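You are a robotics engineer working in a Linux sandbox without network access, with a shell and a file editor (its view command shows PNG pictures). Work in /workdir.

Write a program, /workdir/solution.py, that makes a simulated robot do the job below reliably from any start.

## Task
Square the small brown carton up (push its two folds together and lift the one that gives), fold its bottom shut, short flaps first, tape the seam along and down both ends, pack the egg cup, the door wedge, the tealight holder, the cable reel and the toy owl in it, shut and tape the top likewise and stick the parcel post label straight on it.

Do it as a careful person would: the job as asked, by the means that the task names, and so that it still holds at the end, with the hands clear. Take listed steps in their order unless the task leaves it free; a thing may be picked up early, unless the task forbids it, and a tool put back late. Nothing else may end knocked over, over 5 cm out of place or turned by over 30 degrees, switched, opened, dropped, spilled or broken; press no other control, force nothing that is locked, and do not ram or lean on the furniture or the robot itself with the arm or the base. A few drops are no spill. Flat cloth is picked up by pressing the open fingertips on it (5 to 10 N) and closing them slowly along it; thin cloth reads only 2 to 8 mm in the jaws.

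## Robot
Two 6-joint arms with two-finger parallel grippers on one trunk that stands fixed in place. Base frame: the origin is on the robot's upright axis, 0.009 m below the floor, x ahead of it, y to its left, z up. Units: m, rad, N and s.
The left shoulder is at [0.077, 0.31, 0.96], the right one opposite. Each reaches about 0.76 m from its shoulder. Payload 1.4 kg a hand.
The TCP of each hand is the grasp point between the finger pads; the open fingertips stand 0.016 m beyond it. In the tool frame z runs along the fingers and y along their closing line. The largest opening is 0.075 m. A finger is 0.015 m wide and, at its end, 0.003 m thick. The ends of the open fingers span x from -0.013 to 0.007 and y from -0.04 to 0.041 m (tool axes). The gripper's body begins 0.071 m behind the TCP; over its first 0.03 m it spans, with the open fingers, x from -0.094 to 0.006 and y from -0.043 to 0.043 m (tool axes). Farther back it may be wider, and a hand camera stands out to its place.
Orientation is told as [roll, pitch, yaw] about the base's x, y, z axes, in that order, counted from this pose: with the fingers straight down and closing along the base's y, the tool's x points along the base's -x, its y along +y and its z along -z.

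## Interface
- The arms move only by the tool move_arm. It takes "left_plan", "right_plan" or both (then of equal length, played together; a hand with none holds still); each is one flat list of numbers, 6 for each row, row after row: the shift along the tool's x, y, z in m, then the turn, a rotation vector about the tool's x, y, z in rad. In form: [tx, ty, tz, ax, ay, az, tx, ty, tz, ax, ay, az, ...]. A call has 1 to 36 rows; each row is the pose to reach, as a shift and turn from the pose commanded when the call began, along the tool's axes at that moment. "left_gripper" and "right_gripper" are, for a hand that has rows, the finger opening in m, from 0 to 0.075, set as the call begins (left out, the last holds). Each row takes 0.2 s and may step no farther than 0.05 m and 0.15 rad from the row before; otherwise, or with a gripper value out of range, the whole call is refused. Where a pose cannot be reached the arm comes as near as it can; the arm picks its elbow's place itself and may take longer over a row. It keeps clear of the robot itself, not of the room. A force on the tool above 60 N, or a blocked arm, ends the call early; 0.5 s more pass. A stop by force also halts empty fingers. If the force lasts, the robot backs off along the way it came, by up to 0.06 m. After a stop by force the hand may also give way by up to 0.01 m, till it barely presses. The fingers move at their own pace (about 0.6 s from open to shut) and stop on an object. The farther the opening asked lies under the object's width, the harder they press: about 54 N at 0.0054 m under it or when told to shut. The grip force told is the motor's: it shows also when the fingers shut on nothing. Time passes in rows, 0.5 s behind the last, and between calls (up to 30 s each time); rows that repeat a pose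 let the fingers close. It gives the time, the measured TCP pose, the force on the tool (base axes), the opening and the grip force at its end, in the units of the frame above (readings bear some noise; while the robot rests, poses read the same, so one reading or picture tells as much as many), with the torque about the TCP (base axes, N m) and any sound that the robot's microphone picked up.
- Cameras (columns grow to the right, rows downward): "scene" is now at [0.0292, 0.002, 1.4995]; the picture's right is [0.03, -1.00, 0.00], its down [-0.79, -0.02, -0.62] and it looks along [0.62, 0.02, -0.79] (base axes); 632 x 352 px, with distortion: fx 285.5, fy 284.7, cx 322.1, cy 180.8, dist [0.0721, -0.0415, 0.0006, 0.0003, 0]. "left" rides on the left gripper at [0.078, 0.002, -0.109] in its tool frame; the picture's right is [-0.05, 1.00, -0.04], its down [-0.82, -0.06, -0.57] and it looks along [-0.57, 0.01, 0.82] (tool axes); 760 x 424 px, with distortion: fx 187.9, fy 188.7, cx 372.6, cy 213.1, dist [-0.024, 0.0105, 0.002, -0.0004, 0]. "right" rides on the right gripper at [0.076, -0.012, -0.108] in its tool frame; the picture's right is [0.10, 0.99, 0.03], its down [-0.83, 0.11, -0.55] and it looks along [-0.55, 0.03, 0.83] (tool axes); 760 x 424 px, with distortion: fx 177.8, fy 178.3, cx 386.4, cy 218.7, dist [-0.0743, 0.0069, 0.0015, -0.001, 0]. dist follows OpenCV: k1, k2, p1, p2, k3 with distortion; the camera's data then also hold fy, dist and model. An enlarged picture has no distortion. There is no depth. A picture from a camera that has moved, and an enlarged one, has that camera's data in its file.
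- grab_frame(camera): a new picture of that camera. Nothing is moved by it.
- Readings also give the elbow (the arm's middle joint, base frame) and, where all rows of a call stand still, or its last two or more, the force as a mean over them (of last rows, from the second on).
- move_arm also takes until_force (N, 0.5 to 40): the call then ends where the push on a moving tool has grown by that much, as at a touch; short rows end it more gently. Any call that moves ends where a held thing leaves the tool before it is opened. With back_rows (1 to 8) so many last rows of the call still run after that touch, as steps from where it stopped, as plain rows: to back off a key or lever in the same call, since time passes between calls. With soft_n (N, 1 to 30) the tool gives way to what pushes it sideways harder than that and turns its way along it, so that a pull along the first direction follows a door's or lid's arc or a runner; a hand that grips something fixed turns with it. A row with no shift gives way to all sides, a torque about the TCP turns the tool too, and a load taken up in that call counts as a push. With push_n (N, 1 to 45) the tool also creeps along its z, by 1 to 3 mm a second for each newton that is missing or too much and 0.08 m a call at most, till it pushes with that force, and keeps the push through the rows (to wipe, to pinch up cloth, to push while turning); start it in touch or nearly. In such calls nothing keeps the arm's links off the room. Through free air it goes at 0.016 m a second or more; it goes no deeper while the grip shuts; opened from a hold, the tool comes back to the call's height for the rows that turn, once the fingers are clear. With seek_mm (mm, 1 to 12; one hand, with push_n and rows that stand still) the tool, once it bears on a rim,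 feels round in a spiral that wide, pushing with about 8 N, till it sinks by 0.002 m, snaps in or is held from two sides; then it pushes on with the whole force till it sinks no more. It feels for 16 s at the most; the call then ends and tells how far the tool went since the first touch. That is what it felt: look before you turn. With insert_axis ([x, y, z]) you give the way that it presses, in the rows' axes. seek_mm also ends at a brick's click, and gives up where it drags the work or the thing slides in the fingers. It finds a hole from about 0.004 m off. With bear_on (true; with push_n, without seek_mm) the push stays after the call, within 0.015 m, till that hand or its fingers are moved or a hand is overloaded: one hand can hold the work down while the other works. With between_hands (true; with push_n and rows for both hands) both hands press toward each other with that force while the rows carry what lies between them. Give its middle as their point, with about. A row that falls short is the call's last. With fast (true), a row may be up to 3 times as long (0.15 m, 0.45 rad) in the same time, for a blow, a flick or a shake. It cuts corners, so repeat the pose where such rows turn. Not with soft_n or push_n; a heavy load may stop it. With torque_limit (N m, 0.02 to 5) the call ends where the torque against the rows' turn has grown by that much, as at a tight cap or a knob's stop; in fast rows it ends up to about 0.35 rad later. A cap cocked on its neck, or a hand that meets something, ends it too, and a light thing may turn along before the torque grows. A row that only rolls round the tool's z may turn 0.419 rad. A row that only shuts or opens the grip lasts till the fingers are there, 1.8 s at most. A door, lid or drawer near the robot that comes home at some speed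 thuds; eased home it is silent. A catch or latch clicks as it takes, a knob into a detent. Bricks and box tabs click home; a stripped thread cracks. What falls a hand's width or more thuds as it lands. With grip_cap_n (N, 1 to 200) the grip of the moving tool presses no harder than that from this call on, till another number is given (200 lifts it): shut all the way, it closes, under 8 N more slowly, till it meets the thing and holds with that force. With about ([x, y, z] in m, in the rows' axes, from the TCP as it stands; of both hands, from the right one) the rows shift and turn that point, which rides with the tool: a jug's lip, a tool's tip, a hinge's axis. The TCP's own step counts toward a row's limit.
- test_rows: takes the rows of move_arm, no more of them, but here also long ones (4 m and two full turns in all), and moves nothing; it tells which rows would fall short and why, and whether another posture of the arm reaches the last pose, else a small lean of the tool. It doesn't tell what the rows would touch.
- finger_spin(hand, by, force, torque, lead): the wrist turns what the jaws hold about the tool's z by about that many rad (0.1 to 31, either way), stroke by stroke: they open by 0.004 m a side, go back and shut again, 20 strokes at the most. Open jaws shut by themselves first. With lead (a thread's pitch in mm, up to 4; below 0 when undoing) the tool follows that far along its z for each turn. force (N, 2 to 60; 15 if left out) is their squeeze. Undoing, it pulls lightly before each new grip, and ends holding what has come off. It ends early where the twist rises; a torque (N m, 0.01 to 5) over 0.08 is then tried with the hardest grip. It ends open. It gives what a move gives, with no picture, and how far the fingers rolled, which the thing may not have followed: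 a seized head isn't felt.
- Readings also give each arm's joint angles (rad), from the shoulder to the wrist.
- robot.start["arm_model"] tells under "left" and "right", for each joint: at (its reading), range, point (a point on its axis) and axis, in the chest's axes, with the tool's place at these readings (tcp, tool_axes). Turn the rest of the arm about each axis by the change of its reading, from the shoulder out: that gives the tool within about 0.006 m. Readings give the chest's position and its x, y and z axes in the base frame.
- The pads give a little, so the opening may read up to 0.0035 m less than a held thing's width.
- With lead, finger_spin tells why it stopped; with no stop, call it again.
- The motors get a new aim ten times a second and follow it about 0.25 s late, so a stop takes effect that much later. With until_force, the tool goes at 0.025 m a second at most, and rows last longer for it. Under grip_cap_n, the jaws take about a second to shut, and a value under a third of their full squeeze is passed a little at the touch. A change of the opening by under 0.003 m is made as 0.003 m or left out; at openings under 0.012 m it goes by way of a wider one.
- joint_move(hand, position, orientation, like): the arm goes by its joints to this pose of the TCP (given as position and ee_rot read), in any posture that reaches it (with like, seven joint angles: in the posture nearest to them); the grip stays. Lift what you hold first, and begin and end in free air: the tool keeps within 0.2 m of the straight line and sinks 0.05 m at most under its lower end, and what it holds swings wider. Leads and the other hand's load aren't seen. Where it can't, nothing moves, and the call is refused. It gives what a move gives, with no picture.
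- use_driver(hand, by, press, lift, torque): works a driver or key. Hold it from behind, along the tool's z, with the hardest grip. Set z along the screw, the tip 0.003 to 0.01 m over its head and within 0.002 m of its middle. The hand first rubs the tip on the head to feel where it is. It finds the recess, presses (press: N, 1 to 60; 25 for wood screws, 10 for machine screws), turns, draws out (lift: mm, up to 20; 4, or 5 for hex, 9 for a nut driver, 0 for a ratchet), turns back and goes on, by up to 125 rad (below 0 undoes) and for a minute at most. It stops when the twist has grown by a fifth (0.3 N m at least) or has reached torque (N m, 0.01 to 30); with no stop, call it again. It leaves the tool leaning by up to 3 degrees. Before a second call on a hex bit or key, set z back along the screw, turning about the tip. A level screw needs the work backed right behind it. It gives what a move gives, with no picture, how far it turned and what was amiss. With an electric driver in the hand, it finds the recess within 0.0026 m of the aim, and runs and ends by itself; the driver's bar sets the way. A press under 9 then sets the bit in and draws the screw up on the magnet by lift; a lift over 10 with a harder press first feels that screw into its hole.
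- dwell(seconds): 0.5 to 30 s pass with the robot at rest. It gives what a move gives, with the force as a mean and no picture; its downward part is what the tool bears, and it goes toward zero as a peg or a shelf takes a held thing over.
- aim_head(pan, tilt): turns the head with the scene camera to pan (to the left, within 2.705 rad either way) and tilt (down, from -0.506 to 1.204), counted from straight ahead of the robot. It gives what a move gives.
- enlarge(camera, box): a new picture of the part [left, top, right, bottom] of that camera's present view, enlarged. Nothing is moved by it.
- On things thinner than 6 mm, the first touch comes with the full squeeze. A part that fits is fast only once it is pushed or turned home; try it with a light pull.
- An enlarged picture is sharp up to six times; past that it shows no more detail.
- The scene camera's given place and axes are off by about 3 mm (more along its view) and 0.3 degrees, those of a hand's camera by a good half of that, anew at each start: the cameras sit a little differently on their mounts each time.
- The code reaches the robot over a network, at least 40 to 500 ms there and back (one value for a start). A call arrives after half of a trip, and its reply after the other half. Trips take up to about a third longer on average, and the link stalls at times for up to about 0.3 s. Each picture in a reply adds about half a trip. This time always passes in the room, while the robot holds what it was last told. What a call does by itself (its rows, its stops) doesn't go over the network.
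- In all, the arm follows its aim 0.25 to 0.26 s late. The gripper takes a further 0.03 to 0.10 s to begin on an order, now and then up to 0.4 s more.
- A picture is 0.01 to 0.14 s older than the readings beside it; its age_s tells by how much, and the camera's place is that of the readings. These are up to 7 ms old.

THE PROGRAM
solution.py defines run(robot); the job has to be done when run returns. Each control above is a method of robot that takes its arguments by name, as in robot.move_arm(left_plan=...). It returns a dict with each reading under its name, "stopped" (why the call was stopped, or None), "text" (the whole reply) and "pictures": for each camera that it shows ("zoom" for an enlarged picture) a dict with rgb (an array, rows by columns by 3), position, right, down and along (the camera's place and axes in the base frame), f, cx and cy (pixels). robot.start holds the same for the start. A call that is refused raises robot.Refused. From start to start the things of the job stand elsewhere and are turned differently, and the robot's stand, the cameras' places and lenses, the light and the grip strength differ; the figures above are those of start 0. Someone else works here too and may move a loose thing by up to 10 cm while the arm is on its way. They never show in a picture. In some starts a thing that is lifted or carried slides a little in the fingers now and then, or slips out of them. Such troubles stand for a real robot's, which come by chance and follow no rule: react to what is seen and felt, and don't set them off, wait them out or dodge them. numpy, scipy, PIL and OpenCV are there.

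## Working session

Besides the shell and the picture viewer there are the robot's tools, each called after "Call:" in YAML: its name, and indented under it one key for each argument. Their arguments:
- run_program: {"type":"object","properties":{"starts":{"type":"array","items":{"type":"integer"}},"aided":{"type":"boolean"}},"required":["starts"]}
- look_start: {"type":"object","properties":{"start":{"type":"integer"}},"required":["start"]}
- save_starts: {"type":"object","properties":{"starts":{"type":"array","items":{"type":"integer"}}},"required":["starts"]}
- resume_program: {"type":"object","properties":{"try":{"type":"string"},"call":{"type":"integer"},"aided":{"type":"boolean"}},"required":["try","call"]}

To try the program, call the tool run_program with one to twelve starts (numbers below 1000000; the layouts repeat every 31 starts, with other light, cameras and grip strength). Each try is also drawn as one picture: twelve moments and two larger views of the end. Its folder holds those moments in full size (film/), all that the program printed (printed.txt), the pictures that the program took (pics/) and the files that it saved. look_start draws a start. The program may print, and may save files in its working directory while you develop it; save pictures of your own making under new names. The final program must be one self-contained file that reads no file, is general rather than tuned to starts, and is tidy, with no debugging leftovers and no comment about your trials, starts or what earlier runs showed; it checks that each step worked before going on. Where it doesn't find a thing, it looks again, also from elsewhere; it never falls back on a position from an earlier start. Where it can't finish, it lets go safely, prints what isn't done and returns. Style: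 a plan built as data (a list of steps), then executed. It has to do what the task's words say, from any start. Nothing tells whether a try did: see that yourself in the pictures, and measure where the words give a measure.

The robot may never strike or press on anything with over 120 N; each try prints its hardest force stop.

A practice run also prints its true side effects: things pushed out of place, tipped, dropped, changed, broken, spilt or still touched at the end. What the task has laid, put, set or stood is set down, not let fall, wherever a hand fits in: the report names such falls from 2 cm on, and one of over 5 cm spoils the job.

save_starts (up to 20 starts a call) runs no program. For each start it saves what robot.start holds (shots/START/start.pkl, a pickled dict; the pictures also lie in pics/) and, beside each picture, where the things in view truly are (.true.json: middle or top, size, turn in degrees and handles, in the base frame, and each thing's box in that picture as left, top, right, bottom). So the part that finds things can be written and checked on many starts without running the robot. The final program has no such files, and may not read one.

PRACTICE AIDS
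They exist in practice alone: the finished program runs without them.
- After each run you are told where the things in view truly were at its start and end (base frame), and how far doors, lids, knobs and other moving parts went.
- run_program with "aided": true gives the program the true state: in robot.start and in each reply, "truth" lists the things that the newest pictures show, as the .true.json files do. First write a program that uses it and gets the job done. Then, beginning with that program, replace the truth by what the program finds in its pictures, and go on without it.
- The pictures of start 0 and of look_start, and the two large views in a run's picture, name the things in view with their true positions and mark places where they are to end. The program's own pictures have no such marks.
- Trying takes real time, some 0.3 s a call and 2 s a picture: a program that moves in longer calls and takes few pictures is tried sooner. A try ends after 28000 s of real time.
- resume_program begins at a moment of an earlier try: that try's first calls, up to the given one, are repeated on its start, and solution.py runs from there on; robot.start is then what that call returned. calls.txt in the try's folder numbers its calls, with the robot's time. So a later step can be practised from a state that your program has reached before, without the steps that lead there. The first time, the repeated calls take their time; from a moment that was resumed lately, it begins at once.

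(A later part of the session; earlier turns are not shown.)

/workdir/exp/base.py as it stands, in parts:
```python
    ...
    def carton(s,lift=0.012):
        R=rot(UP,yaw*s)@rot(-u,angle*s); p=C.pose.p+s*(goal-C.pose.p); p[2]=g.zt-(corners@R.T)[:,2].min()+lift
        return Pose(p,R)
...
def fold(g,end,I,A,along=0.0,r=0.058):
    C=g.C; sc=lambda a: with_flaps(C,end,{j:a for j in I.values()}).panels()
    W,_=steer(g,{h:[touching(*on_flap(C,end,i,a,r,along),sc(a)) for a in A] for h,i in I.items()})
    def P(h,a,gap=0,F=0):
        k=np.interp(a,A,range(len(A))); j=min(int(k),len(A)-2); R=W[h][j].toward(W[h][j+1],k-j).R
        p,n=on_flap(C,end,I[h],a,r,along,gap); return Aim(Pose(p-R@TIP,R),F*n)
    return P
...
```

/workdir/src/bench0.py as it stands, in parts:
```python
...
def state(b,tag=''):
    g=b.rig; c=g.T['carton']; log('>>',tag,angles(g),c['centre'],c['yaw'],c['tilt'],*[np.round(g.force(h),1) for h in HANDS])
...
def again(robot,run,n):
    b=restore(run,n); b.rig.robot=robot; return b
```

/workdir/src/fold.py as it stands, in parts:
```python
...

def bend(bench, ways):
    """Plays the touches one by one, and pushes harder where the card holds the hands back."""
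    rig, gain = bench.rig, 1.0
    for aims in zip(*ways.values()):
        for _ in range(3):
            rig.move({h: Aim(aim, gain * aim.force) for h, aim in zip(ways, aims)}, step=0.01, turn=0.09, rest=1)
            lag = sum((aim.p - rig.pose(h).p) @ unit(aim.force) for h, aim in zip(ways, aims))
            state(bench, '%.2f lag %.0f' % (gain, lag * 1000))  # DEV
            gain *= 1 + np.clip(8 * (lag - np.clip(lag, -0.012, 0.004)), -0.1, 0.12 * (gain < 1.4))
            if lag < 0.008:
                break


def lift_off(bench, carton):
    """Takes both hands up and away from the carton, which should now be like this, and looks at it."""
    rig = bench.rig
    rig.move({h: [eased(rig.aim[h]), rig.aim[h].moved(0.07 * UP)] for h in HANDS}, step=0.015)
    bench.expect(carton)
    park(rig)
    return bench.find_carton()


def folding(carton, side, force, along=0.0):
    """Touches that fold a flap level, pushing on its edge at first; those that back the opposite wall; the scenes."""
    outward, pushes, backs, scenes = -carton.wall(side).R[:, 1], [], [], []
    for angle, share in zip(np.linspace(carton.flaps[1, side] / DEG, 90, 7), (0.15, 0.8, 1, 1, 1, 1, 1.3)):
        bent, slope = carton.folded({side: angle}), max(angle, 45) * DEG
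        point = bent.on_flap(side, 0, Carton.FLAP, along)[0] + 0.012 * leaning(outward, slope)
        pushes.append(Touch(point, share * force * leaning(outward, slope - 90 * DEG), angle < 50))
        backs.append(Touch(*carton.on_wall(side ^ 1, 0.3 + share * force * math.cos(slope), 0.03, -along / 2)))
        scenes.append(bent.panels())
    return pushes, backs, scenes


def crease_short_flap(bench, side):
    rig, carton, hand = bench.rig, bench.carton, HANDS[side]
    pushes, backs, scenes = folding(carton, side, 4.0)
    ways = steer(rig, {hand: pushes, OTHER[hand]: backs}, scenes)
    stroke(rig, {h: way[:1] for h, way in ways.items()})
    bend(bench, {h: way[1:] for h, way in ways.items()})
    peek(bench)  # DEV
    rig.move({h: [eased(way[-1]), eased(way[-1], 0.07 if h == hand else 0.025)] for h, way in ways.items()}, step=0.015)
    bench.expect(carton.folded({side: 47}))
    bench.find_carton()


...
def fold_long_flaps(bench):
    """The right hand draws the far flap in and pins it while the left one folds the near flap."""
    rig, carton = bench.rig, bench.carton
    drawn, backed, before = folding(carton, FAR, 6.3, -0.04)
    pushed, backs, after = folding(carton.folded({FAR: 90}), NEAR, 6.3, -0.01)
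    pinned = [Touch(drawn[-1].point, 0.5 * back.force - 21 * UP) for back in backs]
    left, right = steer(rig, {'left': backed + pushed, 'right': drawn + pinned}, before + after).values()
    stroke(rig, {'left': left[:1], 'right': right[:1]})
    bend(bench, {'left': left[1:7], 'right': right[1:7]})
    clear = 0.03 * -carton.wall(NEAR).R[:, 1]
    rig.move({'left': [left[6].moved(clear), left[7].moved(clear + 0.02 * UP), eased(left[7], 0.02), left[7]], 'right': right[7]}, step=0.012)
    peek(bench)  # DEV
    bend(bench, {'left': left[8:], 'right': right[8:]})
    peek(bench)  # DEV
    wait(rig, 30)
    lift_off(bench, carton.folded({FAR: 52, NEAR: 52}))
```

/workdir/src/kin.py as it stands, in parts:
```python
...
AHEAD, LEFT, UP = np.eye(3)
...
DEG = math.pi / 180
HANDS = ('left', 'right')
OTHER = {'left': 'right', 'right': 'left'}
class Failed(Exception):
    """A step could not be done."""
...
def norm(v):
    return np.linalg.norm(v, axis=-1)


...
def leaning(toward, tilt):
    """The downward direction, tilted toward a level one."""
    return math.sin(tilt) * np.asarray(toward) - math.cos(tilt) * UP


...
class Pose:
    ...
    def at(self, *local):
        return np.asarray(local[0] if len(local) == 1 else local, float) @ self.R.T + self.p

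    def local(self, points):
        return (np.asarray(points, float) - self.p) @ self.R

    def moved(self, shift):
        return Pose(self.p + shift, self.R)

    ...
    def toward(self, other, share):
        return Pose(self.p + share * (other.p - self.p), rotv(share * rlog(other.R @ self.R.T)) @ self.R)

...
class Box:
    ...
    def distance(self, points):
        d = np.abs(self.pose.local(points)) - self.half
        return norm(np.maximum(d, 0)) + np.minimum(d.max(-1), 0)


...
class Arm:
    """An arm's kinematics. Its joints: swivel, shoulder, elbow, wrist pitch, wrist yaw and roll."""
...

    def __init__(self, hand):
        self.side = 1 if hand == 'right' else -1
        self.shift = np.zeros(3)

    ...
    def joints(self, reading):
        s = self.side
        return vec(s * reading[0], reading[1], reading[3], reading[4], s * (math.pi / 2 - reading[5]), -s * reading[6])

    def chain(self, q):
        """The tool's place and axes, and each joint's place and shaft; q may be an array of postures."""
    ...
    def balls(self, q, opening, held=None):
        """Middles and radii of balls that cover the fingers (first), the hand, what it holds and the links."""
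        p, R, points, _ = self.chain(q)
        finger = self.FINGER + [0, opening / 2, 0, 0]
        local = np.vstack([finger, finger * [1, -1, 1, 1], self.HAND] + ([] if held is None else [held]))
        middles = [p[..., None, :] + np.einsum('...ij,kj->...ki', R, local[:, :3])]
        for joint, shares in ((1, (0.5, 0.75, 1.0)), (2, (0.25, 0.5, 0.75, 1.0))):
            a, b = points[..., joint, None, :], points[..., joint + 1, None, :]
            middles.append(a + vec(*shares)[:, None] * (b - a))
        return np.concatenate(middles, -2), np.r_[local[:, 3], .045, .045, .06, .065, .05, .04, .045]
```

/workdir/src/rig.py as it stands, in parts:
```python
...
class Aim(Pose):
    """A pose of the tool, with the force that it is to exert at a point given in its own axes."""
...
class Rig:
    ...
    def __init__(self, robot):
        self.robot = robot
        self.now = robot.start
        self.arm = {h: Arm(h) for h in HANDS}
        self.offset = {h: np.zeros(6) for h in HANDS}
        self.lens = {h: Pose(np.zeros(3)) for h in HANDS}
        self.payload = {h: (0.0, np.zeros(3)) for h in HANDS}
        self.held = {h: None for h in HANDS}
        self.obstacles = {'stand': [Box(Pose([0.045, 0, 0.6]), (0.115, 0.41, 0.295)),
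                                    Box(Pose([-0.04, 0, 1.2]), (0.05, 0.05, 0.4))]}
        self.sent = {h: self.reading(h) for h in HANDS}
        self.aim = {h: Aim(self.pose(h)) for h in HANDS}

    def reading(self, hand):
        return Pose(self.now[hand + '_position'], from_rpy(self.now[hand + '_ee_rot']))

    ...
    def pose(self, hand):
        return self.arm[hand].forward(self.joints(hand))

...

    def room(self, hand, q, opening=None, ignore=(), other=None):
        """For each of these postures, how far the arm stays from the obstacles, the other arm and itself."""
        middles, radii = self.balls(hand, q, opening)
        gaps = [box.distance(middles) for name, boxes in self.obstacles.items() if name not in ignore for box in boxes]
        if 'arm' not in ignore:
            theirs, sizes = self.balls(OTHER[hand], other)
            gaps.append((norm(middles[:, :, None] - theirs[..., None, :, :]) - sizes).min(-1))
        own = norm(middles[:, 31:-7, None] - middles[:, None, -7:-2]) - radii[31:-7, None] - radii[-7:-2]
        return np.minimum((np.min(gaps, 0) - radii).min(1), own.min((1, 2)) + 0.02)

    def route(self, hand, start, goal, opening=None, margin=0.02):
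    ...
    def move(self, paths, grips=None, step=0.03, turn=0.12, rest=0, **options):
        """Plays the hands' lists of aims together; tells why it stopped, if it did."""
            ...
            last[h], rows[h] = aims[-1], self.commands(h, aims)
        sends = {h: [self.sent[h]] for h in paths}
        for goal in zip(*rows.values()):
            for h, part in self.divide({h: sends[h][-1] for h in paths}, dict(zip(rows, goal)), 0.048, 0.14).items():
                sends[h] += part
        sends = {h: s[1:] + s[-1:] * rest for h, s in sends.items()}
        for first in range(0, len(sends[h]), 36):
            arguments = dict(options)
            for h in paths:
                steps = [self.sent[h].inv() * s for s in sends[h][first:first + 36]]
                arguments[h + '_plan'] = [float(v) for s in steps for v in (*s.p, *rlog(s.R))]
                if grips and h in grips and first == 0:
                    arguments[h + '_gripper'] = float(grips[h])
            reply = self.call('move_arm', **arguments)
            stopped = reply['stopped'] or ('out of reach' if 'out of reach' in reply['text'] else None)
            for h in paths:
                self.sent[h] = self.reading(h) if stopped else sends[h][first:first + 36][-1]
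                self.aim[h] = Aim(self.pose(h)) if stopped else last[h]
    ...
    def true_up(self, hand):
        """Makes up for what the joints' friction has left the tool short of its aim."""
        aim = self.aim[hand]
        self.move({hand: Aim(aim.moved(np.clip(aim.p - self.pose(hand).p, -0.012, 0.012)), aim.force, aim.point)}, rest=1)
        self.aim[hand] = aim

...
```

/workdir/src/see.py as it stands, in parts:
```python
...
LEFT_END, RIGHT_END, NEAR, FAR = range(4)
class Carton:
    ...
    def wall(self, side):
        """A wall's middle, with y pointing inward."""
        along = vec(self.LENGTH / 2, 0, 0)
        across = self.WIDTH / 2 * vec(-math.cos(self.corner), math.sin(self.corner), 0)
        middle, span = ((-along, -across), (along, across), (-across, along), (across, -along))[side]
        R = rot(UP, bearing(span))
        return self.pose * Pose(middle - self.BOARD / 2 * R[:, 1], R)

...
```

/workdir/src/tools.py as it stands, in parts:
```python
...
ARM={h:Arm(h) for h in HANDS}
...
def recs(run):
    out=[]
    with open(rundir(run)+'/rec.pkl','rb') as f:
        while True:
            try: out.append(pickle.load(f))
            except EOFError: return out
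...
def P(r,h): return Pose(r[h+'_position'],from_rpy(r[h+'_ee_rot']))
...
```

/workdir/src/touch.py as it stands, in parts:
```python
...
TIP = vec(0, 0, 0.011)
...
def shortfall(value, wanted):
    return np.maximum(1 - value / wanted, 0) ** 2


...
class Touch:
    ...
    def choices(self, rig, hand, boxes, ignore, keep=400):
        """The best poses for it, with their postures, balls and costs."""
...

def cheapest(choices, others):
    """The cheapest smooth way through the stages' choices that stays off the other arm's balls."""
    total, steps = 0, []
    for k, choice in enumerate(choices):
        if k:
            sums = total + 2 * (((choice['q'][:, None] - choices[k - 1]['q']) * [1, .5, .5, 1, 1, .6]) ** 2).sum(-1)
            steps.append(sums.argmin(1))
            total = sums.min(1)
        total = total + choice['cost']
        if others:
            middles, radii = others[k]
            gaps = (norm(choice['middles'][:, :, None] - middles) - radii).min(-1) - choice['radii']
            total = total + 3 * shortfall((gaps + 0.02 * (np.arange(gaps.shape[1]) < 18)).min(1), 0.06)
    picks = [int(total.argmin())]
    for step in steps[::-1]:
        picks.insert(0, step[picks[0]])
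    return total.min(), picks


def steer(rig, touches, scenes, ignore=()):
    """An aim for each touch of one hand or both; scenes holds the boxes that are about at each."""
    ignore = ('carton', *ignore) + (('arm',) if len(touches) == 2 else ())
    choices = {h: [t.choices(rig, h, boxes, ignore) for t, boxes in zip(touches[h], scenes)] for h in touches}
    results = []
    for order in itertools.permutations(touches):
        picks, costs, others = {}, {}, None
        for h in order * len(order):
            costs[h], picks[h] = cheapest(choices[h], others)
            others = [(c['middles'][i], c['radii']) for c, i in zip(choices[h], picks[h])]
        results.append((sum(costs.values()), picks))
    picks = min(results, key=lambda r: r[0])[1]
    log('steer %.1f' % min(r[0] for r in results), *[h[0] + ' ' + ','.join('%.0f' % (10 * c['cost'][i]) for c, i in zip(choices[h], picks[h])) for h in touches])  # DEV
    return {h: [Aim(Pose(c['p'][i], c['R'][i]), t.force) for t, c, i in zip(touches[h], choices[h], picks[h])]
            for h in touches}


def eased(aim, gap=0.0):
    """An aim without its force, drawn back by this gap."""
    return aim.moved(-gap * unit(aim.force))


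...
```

```bash
cd /workdir && python3 - <<'E'
s=open('src/fold.py').read()
i=s.index('def bend'); j=s.index('def lift_off')
s=s[:i]+'''def part_way(way, place):
    k = min(int(place), len(way) - 2)
    return way[k].toward(way[k + 1], place - k)


def bend(bench, ways, leaders):
    """Plays the touches only as fast as the leading fingertips get on, keeping those on their arcs."""
    rig, last = bench.rig, len(ways['left']) - 1
    places = np.linspace(0, last, 10 * last + 1)
    arcs = {h: np.array([part_way(ways[h], place).at(TIP) for place in places]) for h in leaders}
    done, gain, offsets = 0.0, 1.0, {h: np.zeros(3) for h in ways}
    for _ in range(3 * last):
        goal, reached = min(done + 1.1, last), []
        rig.move({h: Aim(part_way(way, goal).moved(offsets[h]), gain * part_way(way, min(done + 0.8, last)).force)
                  for h, way in ways.items()}, step=0.01, turn=0.09, rest=1)
        for h in leaders:
            misses = arcs[h] - rig.pose(h).at(TIP)
            k = norm(misses).argmin()
            offsets[h] = np.clip(offsets[h] + 0.8 * misses[k], -0.02, 0.02)
            reached.append(places[k])
            state(bench, '%.1f %.1f gain %.2f %s' % (goal, places[k], gain, np.round(misses[k] * 1000)))  # DEV
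        if goal == last and min(reached) > last - 0.35:
            return
        if min(reached) < goal - 0.3:
            gain = min(1.5, 1.1 * gain)
        done = min(reached)
    raise Failed('a flap does not give')


'''+s[j:]
s=s.replace('''that fold a flap level, pushing on its edge at first; those that back the opposite wall; the scenes."""''','''that fold a flap level (the far one by its edge), those that back the opposite wall, and the scenes."""''')
s=s.replace("max(angle, 45) * DEG","(max(angle, 42) if side == FAR else angle) * DEG").replace("angle < 50))","side == FAR and angle < 50))")
s=s.replace("0.012 * leaning(outward, slope)","0.013 * leaning(outward, slope)")
s=s.replace("""    bend(bench, {h: way[1:] for h, way in ways.items()})
    peek""","""    bend(bench, ways, [hand])
    peek""").replace("bend(bench, {h: way[1:] for h, way in ways.items()})","bend(bench, ways, HANDS)")
s=s.replace("bend(bench, {'left': left[1:7], 'right': right[1:7]})","bend(bench, {'left': left[:7], 'right': right[:7]}, ['right'])")
s=s.replace("bend(bench, {'left': left[8:], 'right': right[8:]})","bend(bench, {'left': left[7:], 'right': right[7:]}, ['left'])")
s=s.replace("""    clear = 0.03 * -carton.wall(NEAR).R[:, 1]
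""","").replace("[left[6].moved(clear), left[7].moved(clear + 0.02 * UP), eased(left[7], 0.02), left[7]], 'right': right[7]}, step=0.012)","[eased(left[6], 0.025), eased(left[7], 0.025)], 'right': right[7]}, step=0.012)\n    rig.true_up('left')")
s=s.replace("NEAR, 6.3, -0.01)","NEAR, 5.5, -0.01)").replace("21 * UP","22 * UP")
s=s.replace("gain * part_way(way, min(done + 0.8, last)).force)","np.clip(gain * part_way(way, min(done + 0.8, last)).force, -24, 24))")
open('src/fold.py','w').write(s)
E
./mk e17 && python3 src/fake.py 045 491 | tail -3
```

```text
choose left (0, 35) 0.10 [0. 0.]
== CHECKPOINT 568 two
sim 241 s, cpu 9 s
```

Call:
resume_program:
  try: "045_start6"
  call: 491
  aided: true

```text
start 6: the program crashed; ended at 1493 s after 3 calls; force stops 0; side effects: none; picture: runs/048_start6/film.png
truly, at the start (base frame, m): small brown carton middle [0.425, -0.142, 0.747], turned -108.0 degrees; egg cup middle [0.553, 0.073, 0.771], turned -117.0 degrees; small brown carton inside top [0.382, -0.128, 0.823], turned -108.0 degrees; door wedge middle [0.495, 0.215, 0.765], turned -164.0 degrees; tealight holder middle [0.479, 0.135, 0.765], turned 154.0 degrees; cable reel middle [0.552, 0.139, 0.762], turned 97.0 degrees; toy owl middle [0.485, 0.058, 0.77], turned -80.0 degrees; parcel post label middle [0.663, -0.077, 0.82], turned -96.0 degrees; small brown carton left bottom flap middle [0.354, -0.083, 0.753], turned to 0.0 degrees (shut 90.0, open 0.0); small brown carton front bottom flap middle [0.34, -0.115, 0.747], turned to 0.0 degrees (shut 90.0, open 0.0); small brown carton left wall middle [0.435, -0.108, 0.753], turned to 2.0 degrees (shut 90.0, open 0.0); small brown carton back bottom flap middle [0.295,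 -0.258, 0.756], turned to 0.0 degrees (shut 90.0, open 0.0); small brown carton back wall middle [0.379, -0.285, 0.756], turned to 178.0 degrees (shut 90.0, open 0.0); small brown carton right bottom flap middle [0.288, -0.292, 0.749], turned to -0.0 degrees (shut 90.0, open 0.0); small brown carton left top flap middle [0.516, -0.134, 0.753], turned to 0.0 degrees (shut 90.0, open 0.0); small brown carton front top flap middle [0.509, -0.168, 0.747], turned to 0.0 degrees (shut 90.0, open 0.0)
truly, at the end (base frame, m): small brown carton middle [0.31, -0.189, 0.797], turned 90.0 degrees; egg cup middle [0.375, -0.191, 0.771], turned 132.0 degrees; door wedge middle [0.425, -0.25, 0.768], turned 84.0 degrees; tealight holder middle [0.357, -0.13, 0.768], turned -71.0 degrees; cable reel middle [0.366, -0.246, 0.765], turned 82.0 degrees; toy owl middle [0.414, -0.149, 0.773], turned 67.0 degrees; parcel post label middle [0.663, -0.077, 0.82], turned -96.0 degrees; small brown carton front top flap middle [0.311, -0.189, 0.886], turned to 0.0 degrees (shut 90.0, open 0.0); small brown carton back top flap middle [0.467, -0.187, 0.886], turned to -4.2 degrees (shut 90.0, open 0.0); small brown carton front bottom flap middle [0.349, -0.189, 0.747], turned to 90.0 degrees (shut 90.0, open 0.0); small brown carton left top flap middle [0.387, -0.262, 0.848], turned to 83.9 degrees (shut 90.0, open 0.0); small brown carton right top flap middle [0.387, -0.114, 0.847], turned to 85.1 degrees (shut 90.0, open 0.0); small brown carton left bottom flap middle [0.387, -0.262, 0.75], turned to 89.7 degrees (shut 90.0, open 0.0); small brown carton left wall middle [0.388, -0.3, 0.797], turned to 89.1 degrees (shut 90.0, open 0.0); small brown carton right bottom flap middle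 [0.387, -0.114, 0.75], turned to 89.7 degrees (shut 90.0, open 0.0); small brown carton back wall middle [0.464, -0.187, 0.797], turned to 90.9 degrees (shut 90.0, open 0.0)
truly, parts that move: small brown carton left bottom flap turns from 90 (shut) to 0 (open) degrees: 0 at the start, 0 to 89.7 on the way, 89.7 at the end; small brown carton front bottom flap turns from 90 (shut) to 0 (open) degrees: 0 at the start, 0 to 90 on the way, 90 at the end; small brown carton left wall turns from 90 (shut) to 0 (open) degrees: 2 at the start, 2 to 89.1 on the way, 89.1 at the end; small brown carton back bottom flap turns from 90 (shut) to 0 (open) degrees: 0 at the start, 0 to 90 on the way, 90 at the end; small brown carton back wall turns from 90 (shut) to 0 (open) degrees: 178 at the start, 90.9 to 178 on the way, 90.9 at the end; small brown carton right bottom flap turns from 90 (shut) to 0 (open) degrees: -0 at the start, -0 to 89.7 on the way, 89.7 at the end; small brown carton left top flap turns from 90 (shut) to 0 (open) degrees: 0 at the start, 0 to 83.9 on the way, 83.9 at the end; small brown carton front top flap turns from 90 (shut) to 0 (open) degrees: 0 at the start, 0 to 0 on the way, 0 at the end
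Traceback (most recent call last):
  File "solution.py", line 1395, in run
    fold_long_flaps(b); checkpoint(g,b,'long')
    ~~~~~~~~~~~~~~~^^^
  File "solution.py", line 1263, in fold_long_flaps
    stroke(rig, {'left': left[:1], 'right': right[:1]})
    ~~~~~~^^^^^^^^^^^^^^^^^^^^^^^^^^^^^^^^^^^^^^^^^^^^^
  File "solution.py", line 988, in stroke
    bring(rig, {h: eased(way[0], 0.022) for h, way in ways.items()})
    ~~~~~^^^^^^^^^^^^^^^^^^^^^^^^^^^^^^^^^^^^^^^^^^^^^^^^^^^^^^^^^^^
  File "solution.py", line 983, in bring
    rig.travel(hand, goal, opening)
    ~~~~~~~~~~^^^^^^^^^^^^^^^^^^^^^
  File "solution.py", line 406, in travel
    raise Failed('the %s arm was stopped on its way: %s' % (hand, stopped))
<run_path>.Failed: the right arm was stopped on its way: out of reach
```

```bash
cd /workdir && A=1 ./lg 048 260 | sed -E 's/ ?\b([a-z]bf|[a-z]w|[lr]tf):-?[0-9]+\??//g' | cut -c1-150; ./zs - 5 380
```

```text
runs/048_start6
steer 2.8 l 1,1,1,1,1,1,1,1,1,0,0,0,1,1 r 0,0,0,0,1,0,0,0,0,0,0,0,0,0
 !! right hand out of reach, approached as far as the arm can: row 2 (row 2: the arm would meet the other arm; short by 0.012 m and 0.052 rad)Traceback (most recent call last):
  File "/workdir/./zs", line 10, in <module>
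    sheet(ims,int(a[2])); print(len(ims))
    ~~~~~^^^^^^^^^^^^^^^
  File "/workdir/src/tools.py", line 30, in sheet
    h=max(i.shape[0] for i in ims); w=max(i.shape[1] for i in ims)
ValueError: max() iterable argument is empty
```

View /workdir/tmp/a.png

```text
The path /workdir/tmp/a.png does not exist. Please provide a valid path.
```

```bash
cd /workdir && cat runs/048_start6/log.txt | cut -c1-250; grep -h "would meet" runs/*/log.txt | cut -c1-200; cat > tmp/t2.py <<'E'
import sys; sys.path.insert(0,'src')
from tools import *
r=recs('048')[-1]
B={}
for h in HANDS:
    q=ARM[h].joints(r[h+'_joint angles']); print(h,q,ARM[h].chain(q)[2].round(3)); B[h]=ARM[h].balls(q,0)
print((norm(B['left'][0][:,None]-B['right'][0])-B['left'][1][:,None]-B['right'][1]).min())
print(np.array(r['args']['right_plan']).reshape(-1,6)[:4]); print(r['text'])
E
python3 tmp/t2.py | tail -42
```

```text
steer 2.8 l 1,1,1,1,1,1,1,1,1,0,0,0,1,1 r 0,0,0,0,1,0,0,0,0,0,0,0,0,0
#492 move_arm t=1483.4 {'left_gripper': 0.0}
     l [0.2726 -0.2036 0.8338 | 38.6 -32.6 -84.7] F[0.6, 1.9, -0.5] w0.0000
#493 move_arm t=1491.4 {'right_gripper': 0.0}
     r [0.4897 -0.2776 0.9564 | -1.6 6.1 106.5] F[-2.2, -0.3, -0.4] w0.0000
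#494 move_arm t=1492.5 
     r [0.4966 -0.2483 0.9517 | -1.0 6.5 114.0] F[-1.4, -1.3, -0.3] w0.0000
     !! right hand out of reach, approached as far as the arm can: row 2 (row 2: the arm would meet the other arm; short by 0.012 m and 0.052 rad)
     !! right hand out of reach, approached as far as the arm can: row 18 (row 18: the arm would meet the other arm; short by 0.007 m and 0.052 rad)
     !! right hand out of reach, approached as far as the arm can: row 2 (row 2: the arm would meet the other arm; short by 0.012 m and 0.052 rad)
left [-1.34    0.878   1.351   0.302   0.5972 -0.133 ] [[ 0.06   0.3    0.96 ]
 [ 0.065  0.281  0.96 ]
 [ 0.111  0.083  1.129]
 [ 0.164 -0.142  1.026]
 [ 0.173 -0.183  0.966]
 [ 0.173 -0.183  0.966]]
right [ 0.258   0.62    1.15    1.363  -0.1222  1.681 ] [[ 0.06  -0.3    0.96 ]
 [ 0.079 -0.295  0.96 ]
 [ 0.228 -0.256  1.175]
 [ 0.471 -0.191  1.185]
 [ 0.472 -0.191  1.111]
 [ 0.472 -0.191  1.111]]
0.04906853496165317
[[-0.0186 -0.0078  0.0014  0.0008  0.0044 -0.0904]
 [-0.0373 -0.0157  0.0028  0.0015  0.0088 -0.1808]
 [-0.0477 -0.0193  0.0036  0.0015  0.0115 -0.2294]
 [-0.0477 -0.0193  0.0036  0.0015  0.0115 -0.2294]]
clock: 1492.5
left_position: [0.2785, -0.201, 0.831]
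left_ee_rot: [0.667, -0.534, -1.468]
left_wrist_force: [1.0, 2.8, 1.2]
left_torque: [-0.01, 0.02, -0.02]
left_gripper_width: 0.0
left_grip_force: 11.2
left_joint angles: [1.34, 0.878, 0.0, 1.351, 0.302, 2.168, -0.133]
left_elbow: [0.1111, 0.083, 1.1288]
right_position: [0.4941, -0.2513, 0.9512]
right_ee_rot: [0.005, 0.122, 1.939]
right_wrist_force: [-1.4, -1.3, -0.3]
right_torque: [0.04, 0.01, -0.05]
right_gripper_width: 0.0
right_grip_force: 45.9
right_joint angles: [0.258, 0.62, 0.0, 1.15, 1.363, 1.693, -1.681]
right_elbow: [0.2279, -0.256, 1.175]
right hand out of reach, approached as far as the arm can: row 2 (row 2: the arm would meet the other arm; short by 0.012 m and 0.052 rad)
right joints allow a turn about the tool's z of: [0.0, -0.349]
chest position: [0.0001, 0.0, 0.9601]
chest axes: [[1.0, 0.0, 0.0], [0.0, 1.0, 0.0], [0.0, 0.0, 1.0]]
head pan, tilt: [-0.3, 0.998]
```

```bash
cd /workdir && grep -l "would meet" runs/*/log.txt; cat > tmp/t2.py <<'E'
import sys; sys.path.insert(0,'src')
from tools import *
def gaps(r):
    B={}
    for h in HANDS:
        q=ARM[h].joints(r[h+'_joint angles']); P=ARM[h].chain(q)[2]; m,rad=ARM[h].balls(q,r[h+'_gripper_width']); B[h]=np.vstack([m,P[1],P[1]*.75+P[2]*.25]),np.r_[rad,.06,.05]
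    D=norm(B['left'][0][:,None]-B['right'][0])-B['left'][1][:,None]-B['right'][1]
    return D
for run in sorted(glob.glob('runs/0[2-4]*')):
    run=os.path.basename(run)
    try: rs=[r for r in recs(run) if 'left_position' in r]
    except: continue
    m=min(((gaps(r)[:,-9:].min(),r['n']) for r in rs),default=(1,0))
    if m[0]<.075: r=[r for r in rs if r['n']==m[1]][0]; D=gaps(r)[:,-9:]; print(run,m[1],D.min(0).round(3),D.argmin(0),'MEET' if 'would meet' in r['text'] else '')
    for r in rs:
        if 'would meet' in r['text']: D=gaps(r); print('  meet',run,D.min().round(3),np.unravel_index(D.argmin(),D.shape),D.shape)
E
python3 tmp/t2.py
```

```text
runs/028_start6/log.txt
runs/048_start6/log.txt
028_start6 142 [0.068 0.055 0.044 0.036 0.078 0.133 0.178 0.139 0.099] [24 25 26 26 26 26 23 24 24] MEET
  meet 028_start6 0.036 (np.int64(26), np.int64(35)) (41, 41)
029_start6 142 [0.029 0.042 0.064 0.074 0.122 0.164 0.197 0.093 0.053] [26 26 23 20 20 31 31 26 26] 
031_start6 122 [0.057 0.058 0.058 0.059 0.102 0.155 0.201 0.062 0.046] [31 18 21 24 24 24 24 31 31] 
045_start6 494 [0.08  0.111 0.141 0.127 0.15  0.182 0.199 0.032 0.047] [38 38 38 38 38 38 26 28 28] 
046_start6 494 [0.078 0.108 0.139 0.117 0.132 0.16  0.186 0.03  0.046] [38 38 38 38 38 38 38 28 28] 
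047_start6 493 [0.069 0.092 0.118 0.105 0.129 0.165 0.197 0.041 0.045] [38 38 38 38 38 38 38 28 28] 
048_start6 494 [0.049 0.068 0.093 0.109 0.16  0.214 0.26  0.041 0.032] [28 38 38 38 38 38 38 28 28] MEET
  meet 048_start6 0.032 (np.int64(28), np.int64(40)) (41, 41)
```

```bash
cd /workdir && python3 - <<'E'
s=open('src/kin.py').read()
s=s.replace("((1, (0.5, 0.75, 1.0)), (2,","((1, (0.0, 0.25, 0.5, 0.75, 1.0)), (2,").replace("np.r_[local[:, 3], .045, .045, .06,","np.r_[local[:, 3], .055, .05, .045, .045, .06,")
open('src/kin.py','w').write(s)
s=open('src/rig.py').read()
s=s.replace("""            theirs, sizes = self.balls(OTHER[hand], other)
            gaps.append((norm(middles[:, :, None] - theirs[..., None, :, :]) - sizes).min(-1))
        own = norm(middles[:, 31:-7, None] - middles[:, None, -7:-2]) - radii[31:-7, None] - radii[-7:-2]
        return np.minimum((np.min(gaps, 0) - radii).min(1), own.min((1, 2)) + 0.02)
""","""            gaps.append(self.apart((middles, radii), self.balls(OTHER[hand]))[:, None] + radii)
        own = norm(middles[:, 31:-9, None] - middles[:, None, -7:-2]) - radii[31:-9, None] - radii[-7:-2]
        return np.minimum((np.min(gaps, 0) - radii).min(1), own.min((1, 2)) + 0.02)

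    def apart(self, mine, theirs):
        \"\"\"The gap between the arms' balls, less the berth that the robot insists on round its links.\"\"\"
        a, b = (radii + self.berth * (np.arange(len(radii)) >= len(radii) - 9) - 0.01 * (np.arange(len(radii)) < 18)
                for _, radii in (mine, theirs))
        return ((norm(mine[0][:, :, None] - theirs[0]) - b).min(-1) - a).min(-1)
""").replace("opening=None, ignore=(), other=None):","opening=None, ignore=()):").replace("        self.held = {h: None for h in HANDS}\n","        self.held = {h: None for h in HANDS}\n        self.berth = 0.025\n")
s=s.replace("""            for h in paths:
                self.sent[h] = self.reading(h)""","""            self.berth += 0.01 * ('would meet' in reply['text'])
            for h in paths:
                self.sent[h] = self.reading(h)""")
open('src/rig.py','w').write(s)
s=open('src/touch.py').read()
s=s.replace("""            middles, radii = others[k]
            gaps = (norm(choice['middles'][:, :, None] - middles) - radii).min(-1) - choice['radii']
            total = total + 3 * shortfall((gaps + 0.02 * (np.arange(gaps.shape[1]) < 18)).min(1), 0.06)
""","""            total = total + 3 * shortfall(rig.apart((choice['middles'], choice['radii']), others[k]), 0.055)
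""").replace("def cheapest(choices, others)","def cheapest(rig, choices, others)").replace("cheapest(choices[h], others)","cheapest(rig, choices[h], others)")
open('src/touch.py','w').write(s)
s=open('src/bench0.py').read()
s=s.replace("b.rig.robot=robot; return b","b.rig.robot=robot; b.rig.berth=.025; return b")
open('src/bench0.py','w').write(s)
s=open('src/fold.py').read()
s=s.replace("FAR, 6.3, -0.04)","FAR, 6.3, -0.03)").replace("0.03, -along / 2)","0.035, -along / 3)")
open('src/fold.py','w').write(s)
E
./mk t1 && python3 src/fake.py 044 460 | grep -v '^--'; ./mk e17 && python3 src/fake.py 045 491
```

```text
steer 15.1 l 4,4,4,4,4,4,4,4,4,4,4,4,4,5 r 6,6,6,6,6,6,6,6,6,6,6,6,6,6
sim 0 s, cpu 5 s
steer 14.1 l 4,4,4,4,4,4,4,4,3,3,3,3,4,6 r 6,6,6,6,6,6,6,6,6,6,6,6,6,6
sim 0 s, cpu 5 sTraceback (most recent call last):
  File "/workdir/src/fake.py", line 33, in <module>
    try: G['run'](r)
         ~~~~~~~~^^^
  File "/workdir/solution.py", line 1404, in run
    fold_long_flaps(b); park(g)
    ~~~~~~~~~~~~~~~^^^
  File "/workdir/solution.py", line 1268, in fold_long_flaps
    stroke(rig, {'left': left[:1], 'right': right[:1]})
    ~~~~~~^^^^^^^^^^^^^^^^^^^^^^^^^^^^^^^^^^^^^^^^^^^^^
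  File "/workdir/solution.py", line 993, in stroke
    bring(rig, {h: eased(way[0], 0.022) for h, way in ways.items()})
    ~~~~~^^^^^^^^^^^^^^^^^^^^^^^^^^^^^^^^^^^^^^^^^^^^^^^^^^^^^^^^^^^
  File "/workdir/solution.py", line 988, in bring
    rig.travel(hand, goal, opening)
    ~~~~~~~~~~^^^^^^^^^^^^^^^^^^^^^
  File "/workdir/solution.py", line 408, in travel
    way = self.route(hand, q[0], q[1], max(self.width(hand), opening or 0))
  File "/workdir/solution.py", line 395, in route
    raise Failed('the %s arm finds no free way' % hand)
<run_path>.Failed: the left arm finds no free way
Traceback (most recent call last):
  File "/workdir/src/fake.py", line 33, in <module>
    try: G['run'](r)
         ~~~~~~~~^^^
  File "/workdir/solution.py", line 1400, in run
    fold_long_flaps(b); checkpoint(g,b,'long')
    ~~~~~~~~~~~~~~~^^^
  File "/workdir/solution.py", line 1268, in fold_long_flaps
    stroke(rig, {'left': left[:1], 'right': right[:1]})
    ~~~~~~^^^^^^^^^^^^^^^^^^^^^^^^^^^^^^^^^^^^^^^^^^^^^
  File "/workdir/solution.py", line 993, in stroke
    bring(rig, {h: eased(way[0], 0.022) for h, way in ways.items()})
    ~~~~~^^^^^^^^^^^^^^^^^^^^^^^^^^^^^^^^^^^^^^^^^^^^^^^^^^^^^^^^^^^
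  File "/workdir/solution.py", line 988, in bring
    rig.travel(hand, goal, opening)
    ~~~~~~~~~~^^^^^^^^^^^^^^^^^^^^^
  File "/workdir/solution.py", line 408, in travel
    way = self.route(hand, q[0], q[1], max(self.width(hand), opening or 0))
  File "/workdir/solution.py", line 395, in route
    raise Failed('the %s arm finds no free way' % hand)
<run_path>.Failed: the left arm finds no free way
```

```bash
cd /workdir && python3 - <<'E'
s=open('src/rig.py').read()
i=s.index("        gaps = [box.distance(middles) for name"); j=s.index("    def apart")
s=s[:i]+'''        boxes = [box for name, boxes in self.obstacles.items() if name not in ignore for box in boxes]
        things = np.delete(np.min([box.distance(middles) for box in boxes], 0) - radii, Arm.SHOULDER, 1)
        own = norm(middles[:, Arm.OUTRIGGERS, None] - middles[:, None, Arm.ELBOW]) - radii[Arm.OUTRIGGERS, None] - radii[Arm.ELBOW]
        room = np.minimum(things.min(1), own.min((1, 2)) + 0.02)
        return room if 'arm' in ignore else np.minimum(room, self.apart((middles, radii), self.balls(OTHER[hand])))

'''+s[j:]
s=s.replace('''        a, b = (radii + self.berth * (np.arange(len(radii)) >= len(radii) - 9) - 0.01 * (np.arange(len(radii)) < 18)
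                for _, radii in (mine, theirs))
''','''        a, b = (np.r_[radii[:18] - 0.01, radii[18:-9], radii[-9:] + self.berth] for _, radii in (mine, theirs))
''')
open('src/rig.py','w').write(s)
s=open('src/kin.py').read()
s=s.replace('''
    def __init__(self, hand):
        self.side''','''    # among all the balls: the camera and what is held, those at the shoulder and those about the elbow
    OUTRIGGERS, SHOULDER, ELBOW = slice(31, -9), slice(-9, -7), slice(-7, -2)

    def __init__(self, hand):
        self.side''')
open('src/kin.py','w').write(s)
E
./mk t1 && python3 src/fake.py 044 460 2>&1| grep -v '^--' | tail -8; ./mk e17 && python3 src/fake.py 045 491 2>&1 | tail -10
```

```text
steer 3.7 l 1,1,1,1,1,1,1,1,1,1,1,1,1,2 r 1,0,0,0,1,0,0,0,0,0,0,0,0,0
steer 5.6 l 4,4,4,4,4,4,4,1,1,1,1,1,1,1 r 0,0,0,0,1,0,0,0,0,0,0,0,0,0
steer 3.1 l 1,1,1,1,1,1,1,1,1,1,1,1,1,3 r 1,0,0,0,1,0,0,0,0,0,0,0,0,0
steer 2.2 l 1,1,1,1,1,1,1,1,0,0,0,1,1,2 r 1,0,0,0,1,0,0,0,0,0,0,0,0,0
steer 3.0 l 0,0,0,0,0,0,0,1,0,0,0,1,1,2 r 1,1,1,1,1,0,0,0,1,0,0,1,1,1
steer 2.2 l 0,0,0,0,0,0,0,0,0,0,0,0,1,3 r 1,0,0,0,1,0,0,0,1,0,0,1,0,0
sim 325 s, cpu 22 s
steer 4.2 l 3,3,3,3,3,3,3,1,1,1,1,1,1,3 r 0,0,0,0,1,0,0,0,0,0,0,0,0,0
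== CHECKPOINT 511 long
choose left (0, 35) 0.10 [0. 0.]
== CHECKPOINT 533 one
steer 0.5 l 0,0,0,1 r 0,0,0,1
steer 1.1 l 2,0,0,0,1,1 r 1,1,0,0,1,1
steer 0.7 l 1,0,0,0 r 2,1,1,0
choose left (0, 35) 0.10 [0. 0.]
== CHECKPOINT 568 two
sim 242 s, cpu 10 s
```

Call:
resume_program:
  try: "045_start6"
  call: 491
  aided: true

```text
start 6: the program ran to its end; ended at 1790 s after 98 calls; force stops 0; side effects: none; picture: runs/049_start6/film.png
truly, at the start (base frame, m): small brown carton middle [0.425, -0.142, 0.747], turned -108.0 degrees; egg cup middle [0.553, 0.073, 0.771], turned -117.0 degrees; small brown carton inside top [0.382, -0.128, 0.823], turned -108.0 degrees; door wedge middle [0.495, 0.215, 0.765], turned -164.0 degrees; tealight holder middle [0.479, 0.135, 0.765], turned 154.0 degrees; cable reel middle [0.552, 0.139, 0.762], turned 97.0 degrees; toy owl middle [0.485, 0.058, 0.77], turned -80.0 degrees; parcel post label middle [0.663, -0.077, 0.82], turned -96.0 degrees; small brown carton left bottom flap middle [0.354, -0.083, 0.753], turned to 0.0 degrees (shut 90.0, open 0.0); small brown carton front bottom flap middle [0.34, -0.115, 0.747], turned to 0.0 degrees (shut 90.0, open 0.0); small brown carton left wall middle [0.435, -0.108, 0.753], turned to 2.0 degrees (shut 90.0, open 0.0); small brown carton back bottom flap middle [0.295, -0.258, 0.756], turned to 0.0 degrees (shut 90.0, open 0.0); small brown carton back wall middle [0.379, -0.285, 0.756], turned to 178.0 degrees (shut 90.0, open 0.0); small brown carton right bottom flap middle [0.288, -0.292, 0.749], turned to -0.0 degrees (shut 90.0, open 0.0); small brown carton left top flap middle [0.516, -0.134, 0.753], turned to 0.0 degrees (shut 90.0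, open 0.0); small brown carton front top flap middle [0.509, -0.168, 0.747], turned to 0.0 degrees (shut 90.0, open 0.0)
truly, at the end (base frame, m): small brown carton middle [0.451, -0.193, 0.797], turned -92.0 degrees; parcel post label middle [0.663, -0.077, 0.82], turned -96.0 degrees; blue tape gun middle [0.343, -0.71, 0.774], turned -115.0 degrees; small brown carton right wall middle [0.369, -0.303, 0.797], turned to 89.1 degrees (shut 90.0, open 0.0); small brown carton right top flap middle [0.371, -0.264, 0.844], turned to 90.0 degrees (shut 90.0, open 0.0); small brown carton back top flap middle [0.335, -0.19, 0.848], turned to 90.3 degrees (shut 90.0, open 0.0)
truly, parts that move: small brown carton left bottom flap turns from 90 (shut) to 0 (open) degrees: 0 at the start, 0 to 89.7 on the way, 89.7 at the end; small brown carton front bottom flap turns from 90 (shut) to 0 (open) degrees: 0 at the start, 0 to 0 on the way, 0 at the end; small brown carton left wall turns from 90 (shut) to 0 (open) degrees: 2 at the start, 2 to 89.1 on the way, 89.1 at the end; small brown carton back bottom flap turns from 90 (shut) to 0 (open) degrees: 0 at the start, 0 to 90 on the way, 90 at the end; small brown carton back wall turns from 90 (shut) to 0 (open) degrees: 178 at the start, 90.9 to 178 on the way, 90.9 at the end; small brown carton right bottom flap turns from 90 (shut) to 0 (open) degrees: -0 at the start, -0 to -0 on the way, -0 at the end; small brown carton left top flap turns from 90 (shut) to 0 (open) degrees: 0 at the start, 0 to 91.3 on the way, 90 at the end; small brown carton front top flap turns from 90 (shut) to 0 (open) degrees: 0 at the start, 0 to 90.4 on the way, 90.3 at the end
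```

```bash
cd /workdir && A=1 ./lg 049 260 | sed -E 's/ ?\b([a-z]bf|[a-z]w|[lr]tf):-?[0-9]+\??//g' | cut -c1-150; ./zs - 5 380
```

```text
runs/049_start6
steer 4.2 l 3,3,3,3,3,3,3,1,1,1,1,1,1,3 r 0,0,0,0,1,0,0,0,0,0,0,0,0,0
>> 1.1 1.2 gain 1.00 [-2. 1. 4.] btf:12 ftf:0 [0.31, -0.189, 0.797] 90.0 90 [ 2.6 -0.1 0.1] [-3.5 0.5 -0.1]
>> 2.3 2.5 gain 1.00 [-2. 0. 2.] btf:32 ftf:0 [0.31, -0.189, 0.797] 90.0 90 [ 4.1 -0.1 -0. ] [-4.8 0.6 -1.3]
>> 3.6 3.4 gain 1.00 [-2. 1. 1.] btf:47 ftf:0 [0.31, -0.19, 0.797] 90.0 90 [ 3.7 -0.1 -0. ] [-5.3 0.7 -3.9]
>> 4.5 4.2 gain 1.00 [-2. 1. 2.] btf:59 ftf:0 [0.31, -0.19, 0.797] 90.0 90 [ 2.8 -0.3 -0.3] [-4.2 0.8 -4.9]
>> 5.3 4.9 gain 1.00 [-3. 2. 1.] btf:69 ftf:0 [0.31, -0.189, 0.797] 90.0 90 [ 1.5 -0.2 -0.2] [-3.5 1.1 -5. ]
>> 6.0 5.7 gain 1.10 [-5. 2. 1.] btf:83 ftf:0 [0.31, -0.189, 0.797] 90.0 90 [0.2 0.1 0.2] [-2.8 1. -3.7]
>> btf:90 ftf:0 [0.31, -0.189, 0.797] 90.0 90 [-1.6 1.6 1.5] [ -1.2 0.5 -18.7]
>> 1.1 0.7 gain 1.00 [-1. -2. 2.] btf:90 ftf:8 [0.31, -0.189, 0.797] 90.0 90 [ 6.1 -1.6 -1.6] [ -2.4 0.6 -19.8]
>> 1.8 1.2 gain 1.10 [2. 3. 4.] btf:90 ftf:14 [0.31, -0.189, 0.797] 90.0 90 [ 8.8 -1.7 -3.6] [ -3.1 0.4 -21.3]
>> 2.3 1.7 gain 1.21 [1. 1. 5.] btf:90 ftf:24 [0.31, -0.189, 0.797] 90.0 90 [ 8.7 -0.9 -4. ] [ -3.7 0.3 -20.2]
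>> 2.8 2.2 gain 1.33 [2. 1. 5.] btf:90 ftf:31 [0.31, -0.189, 0.797] 90.0 90 [ 8.8 -0.6 -4.9] [ -3.5 0.5 -20.8]
>> 3.3 2.7 gain 1.46 [4. 1. 6.] btf:90 ftf:39 [0.31, -0.189, 0.797] 90.0 90 [ 8.6 -0.1 -5.4] [ -3.4 0.4 -20.4]
>> 3.8 3.3 gain 1.50 [5. 0. 6.] btf:90 ftf:48 [0.31, -0.189, 0.797] 90.0 90 [ 7.6 0.7 -5.2] [ -3.1 0.5 -20.8]
>> 4.4 4.1 gain 1.50 [ 7. -0. 5.] btf:90 ftf:62 [0.31, -0.189, 0.797] 90.0 90 [ 7.6 -0.1 -6.3] [ -2.6 0.4 -20.7]
>> 5.2 5.9 gain 1.50 [ -9. -18. -2.] btf:90 ftf:87 [0.31, -0.189, 0.797] 90.0 90 [-0.9 2.1 -2.3] [ -1.8 0.5 -21.6]
>> 6.0 6.0 gain 1.50 [ -8. -10. 2.] btf:90 ftf:90 [0.31, -0.189, 0.797] 90.0 90 [-0.2 -1.7 -8.6] [ -0.8 0.5 -21.6]
>> btf:90 ftf:90 [0.31, -0.189, 0.797] 90.0 90 [-0.2 -1.7 -8.6] [ -0.8 0.5 -21.6]
carton [ 0.38 -0.1877 0.798 ] yaw -91.0 corner 89.2 [90. 90. 90. 90. 90. 90. 52. 53.] 0.71 off [-6. 0.] -1.1 | 89.0 btf:53 ftf:53
== CHECKPOINT 521 long
choose left (0, 35) 0.10 [0. 0.]
 !! heard: rip
>> [ 0.1268 0.0025 -0.0546] btf:90 ftf:89 [0.305, -0.188, 0.797] 89.0 90 [ -0.1 -1.1 -22.5] [ 1. 4.3 -0.8]
 !! heard: snap, rip
>> [0.1045 0.0051 0.0222] btf:90 ftf:89 [0.305, -0.188, 0.797] 89.0 90 [ -0.1 -1. -22.5] [ 2. 0.7 -3.5]
 !! heard: rip, rip, rip
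>> [-0.033 -0.0005 0.0123] btf:90 ftf:90 [0.305, -0.188, 0.797] 89.0 90 [ -0.2 -0.9 -22.3] [-0.6 0.5 -6. ]
 !! heard: snap
>> [-0.0092 0.0058 0.1509] btf:90 ftf:90 [0.305, -0.188, 0.797] 89.0 90 [ -0.2 -0.9 -22.2] [-0.6 0.4 -0.8]
carton [ 0.3802 -0.1878 0.798 ] yaw -91.1 corner 89.2 [90. 90. 90. 90. 90. 90. 90. 90.] 0.67 off [ 0. -0.] -0.1 | 89.0 btf:90? ftf:90?
== CHECKPOINT 544 one
steer 0.5 l 0,0,0,1 r 0,0,0,1
>> shoved btf:90 ftf:90 [0.329, -0.14, 0.797] 47.0 90 [-3.6 -4.1 -1.1] [ 2.1 2.3 -0.1]
carton [ 0.3861 -0.1919 0.7977] yaw -132.8 corner 89.2 [90. 90. 90. 90. 90. 90. 90. 90.] 0.98 off [ 6. -2.] 2.2 | 47.0 btf:90 ftf:90
steer 1.3 l 3,0,0,0,0,1,1 r 1,1,0,0,0,1,1
>> shoved btf:90 ftf:90 [0.443, -0.14, 0.797] -39.0 90 [-2.8 -5.6 -1.8] [ 2.9 3.6 -0.5]
carton [ 0.3947 -0.2004 0.7986] yaw -39.3 corner 89.0 [90. 90. 90. 90. 90. 90. 90. 90.] 0.87 off [ 15. -10.] 5.7 | -40.0 btf:90 ftf:90
steer 0.9 l 1,0,0,0 r 2,1,1,1
>> shoved btf:90 ftf:90 [0.436, -0.188, 0.797] -89.0 90 [ 1.2 -6.8 -1.3] [-0.5 4.3 0.3]
carton [ 0.3577 -0.1904 0.7981] yaw -88.8 corner 89.4 [90. 90. 90. 90. 90. 90. 90. 90.] 0.67 off [-22. -0.] 1.2 | -89.0 btf:90 ftf:90
steer 0.1 l 0,0 r 0,0
>> shoved btf:90 ftf:90 [0.451, -0.193, 0.797] -92.0 90 [-0. -4.1 -0.5] [0.5 6.2 0.1]
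carton [ 0.3727 -0.1905 0.7979] yaw -92.6 corner 89.3 [90. 90. 90. 90. 90. 90. 90. 90.] 0.70 off [-7. -0.] -2.6 | -92.0 btf:90 ftf:90
choose left (0, 35) 0.10 [0. 0.]
 !! heard: rip
>> [ 0.1274 0.0037 -0.056 ] btf:90 ftf:90 [0.451, -0.193, 0.797] -92.0 90 [ -0.2 -0.7 -21.6] [ 1.7 4.9 -2.1]
 !! heard: snap, rip
>> [0.1034 0.0068 0.0234] btf:90 ftf:90 [0.451, -0.193, 0.797] -92.0 90 [ -0.2 -0.7 -21.6] [-0.2 -0. -1.6]
 !! heard: rip, rip, rip
>> [-0.0312 0.0007 0.0126] btf:90 ftf:90 [0.451, -0.193, 0.797] -92.0 90 [ -0.2 -0.7 -21.6] [-1.2 0.7 -5.8]
 !! heard: snap
>> [-0.0087 0.0083 0.1496] btf:90 ftf:90 [0.451, -0.193, 0.797] -92.0 90 [ -0.2 -0.7 -21.6] [-1.6 0.3 -0.3]
carton [ 0.3728 -0.1905 0.7981] yaw -92.6 corner 89.2 [90. 90. 90. 90. 90. 90. 90. 90.] 0.60 off [ 0. -0.] -0.0 | -92.0 btf:90 ftf:90?
== CHECKPOINT 589 two
17
```

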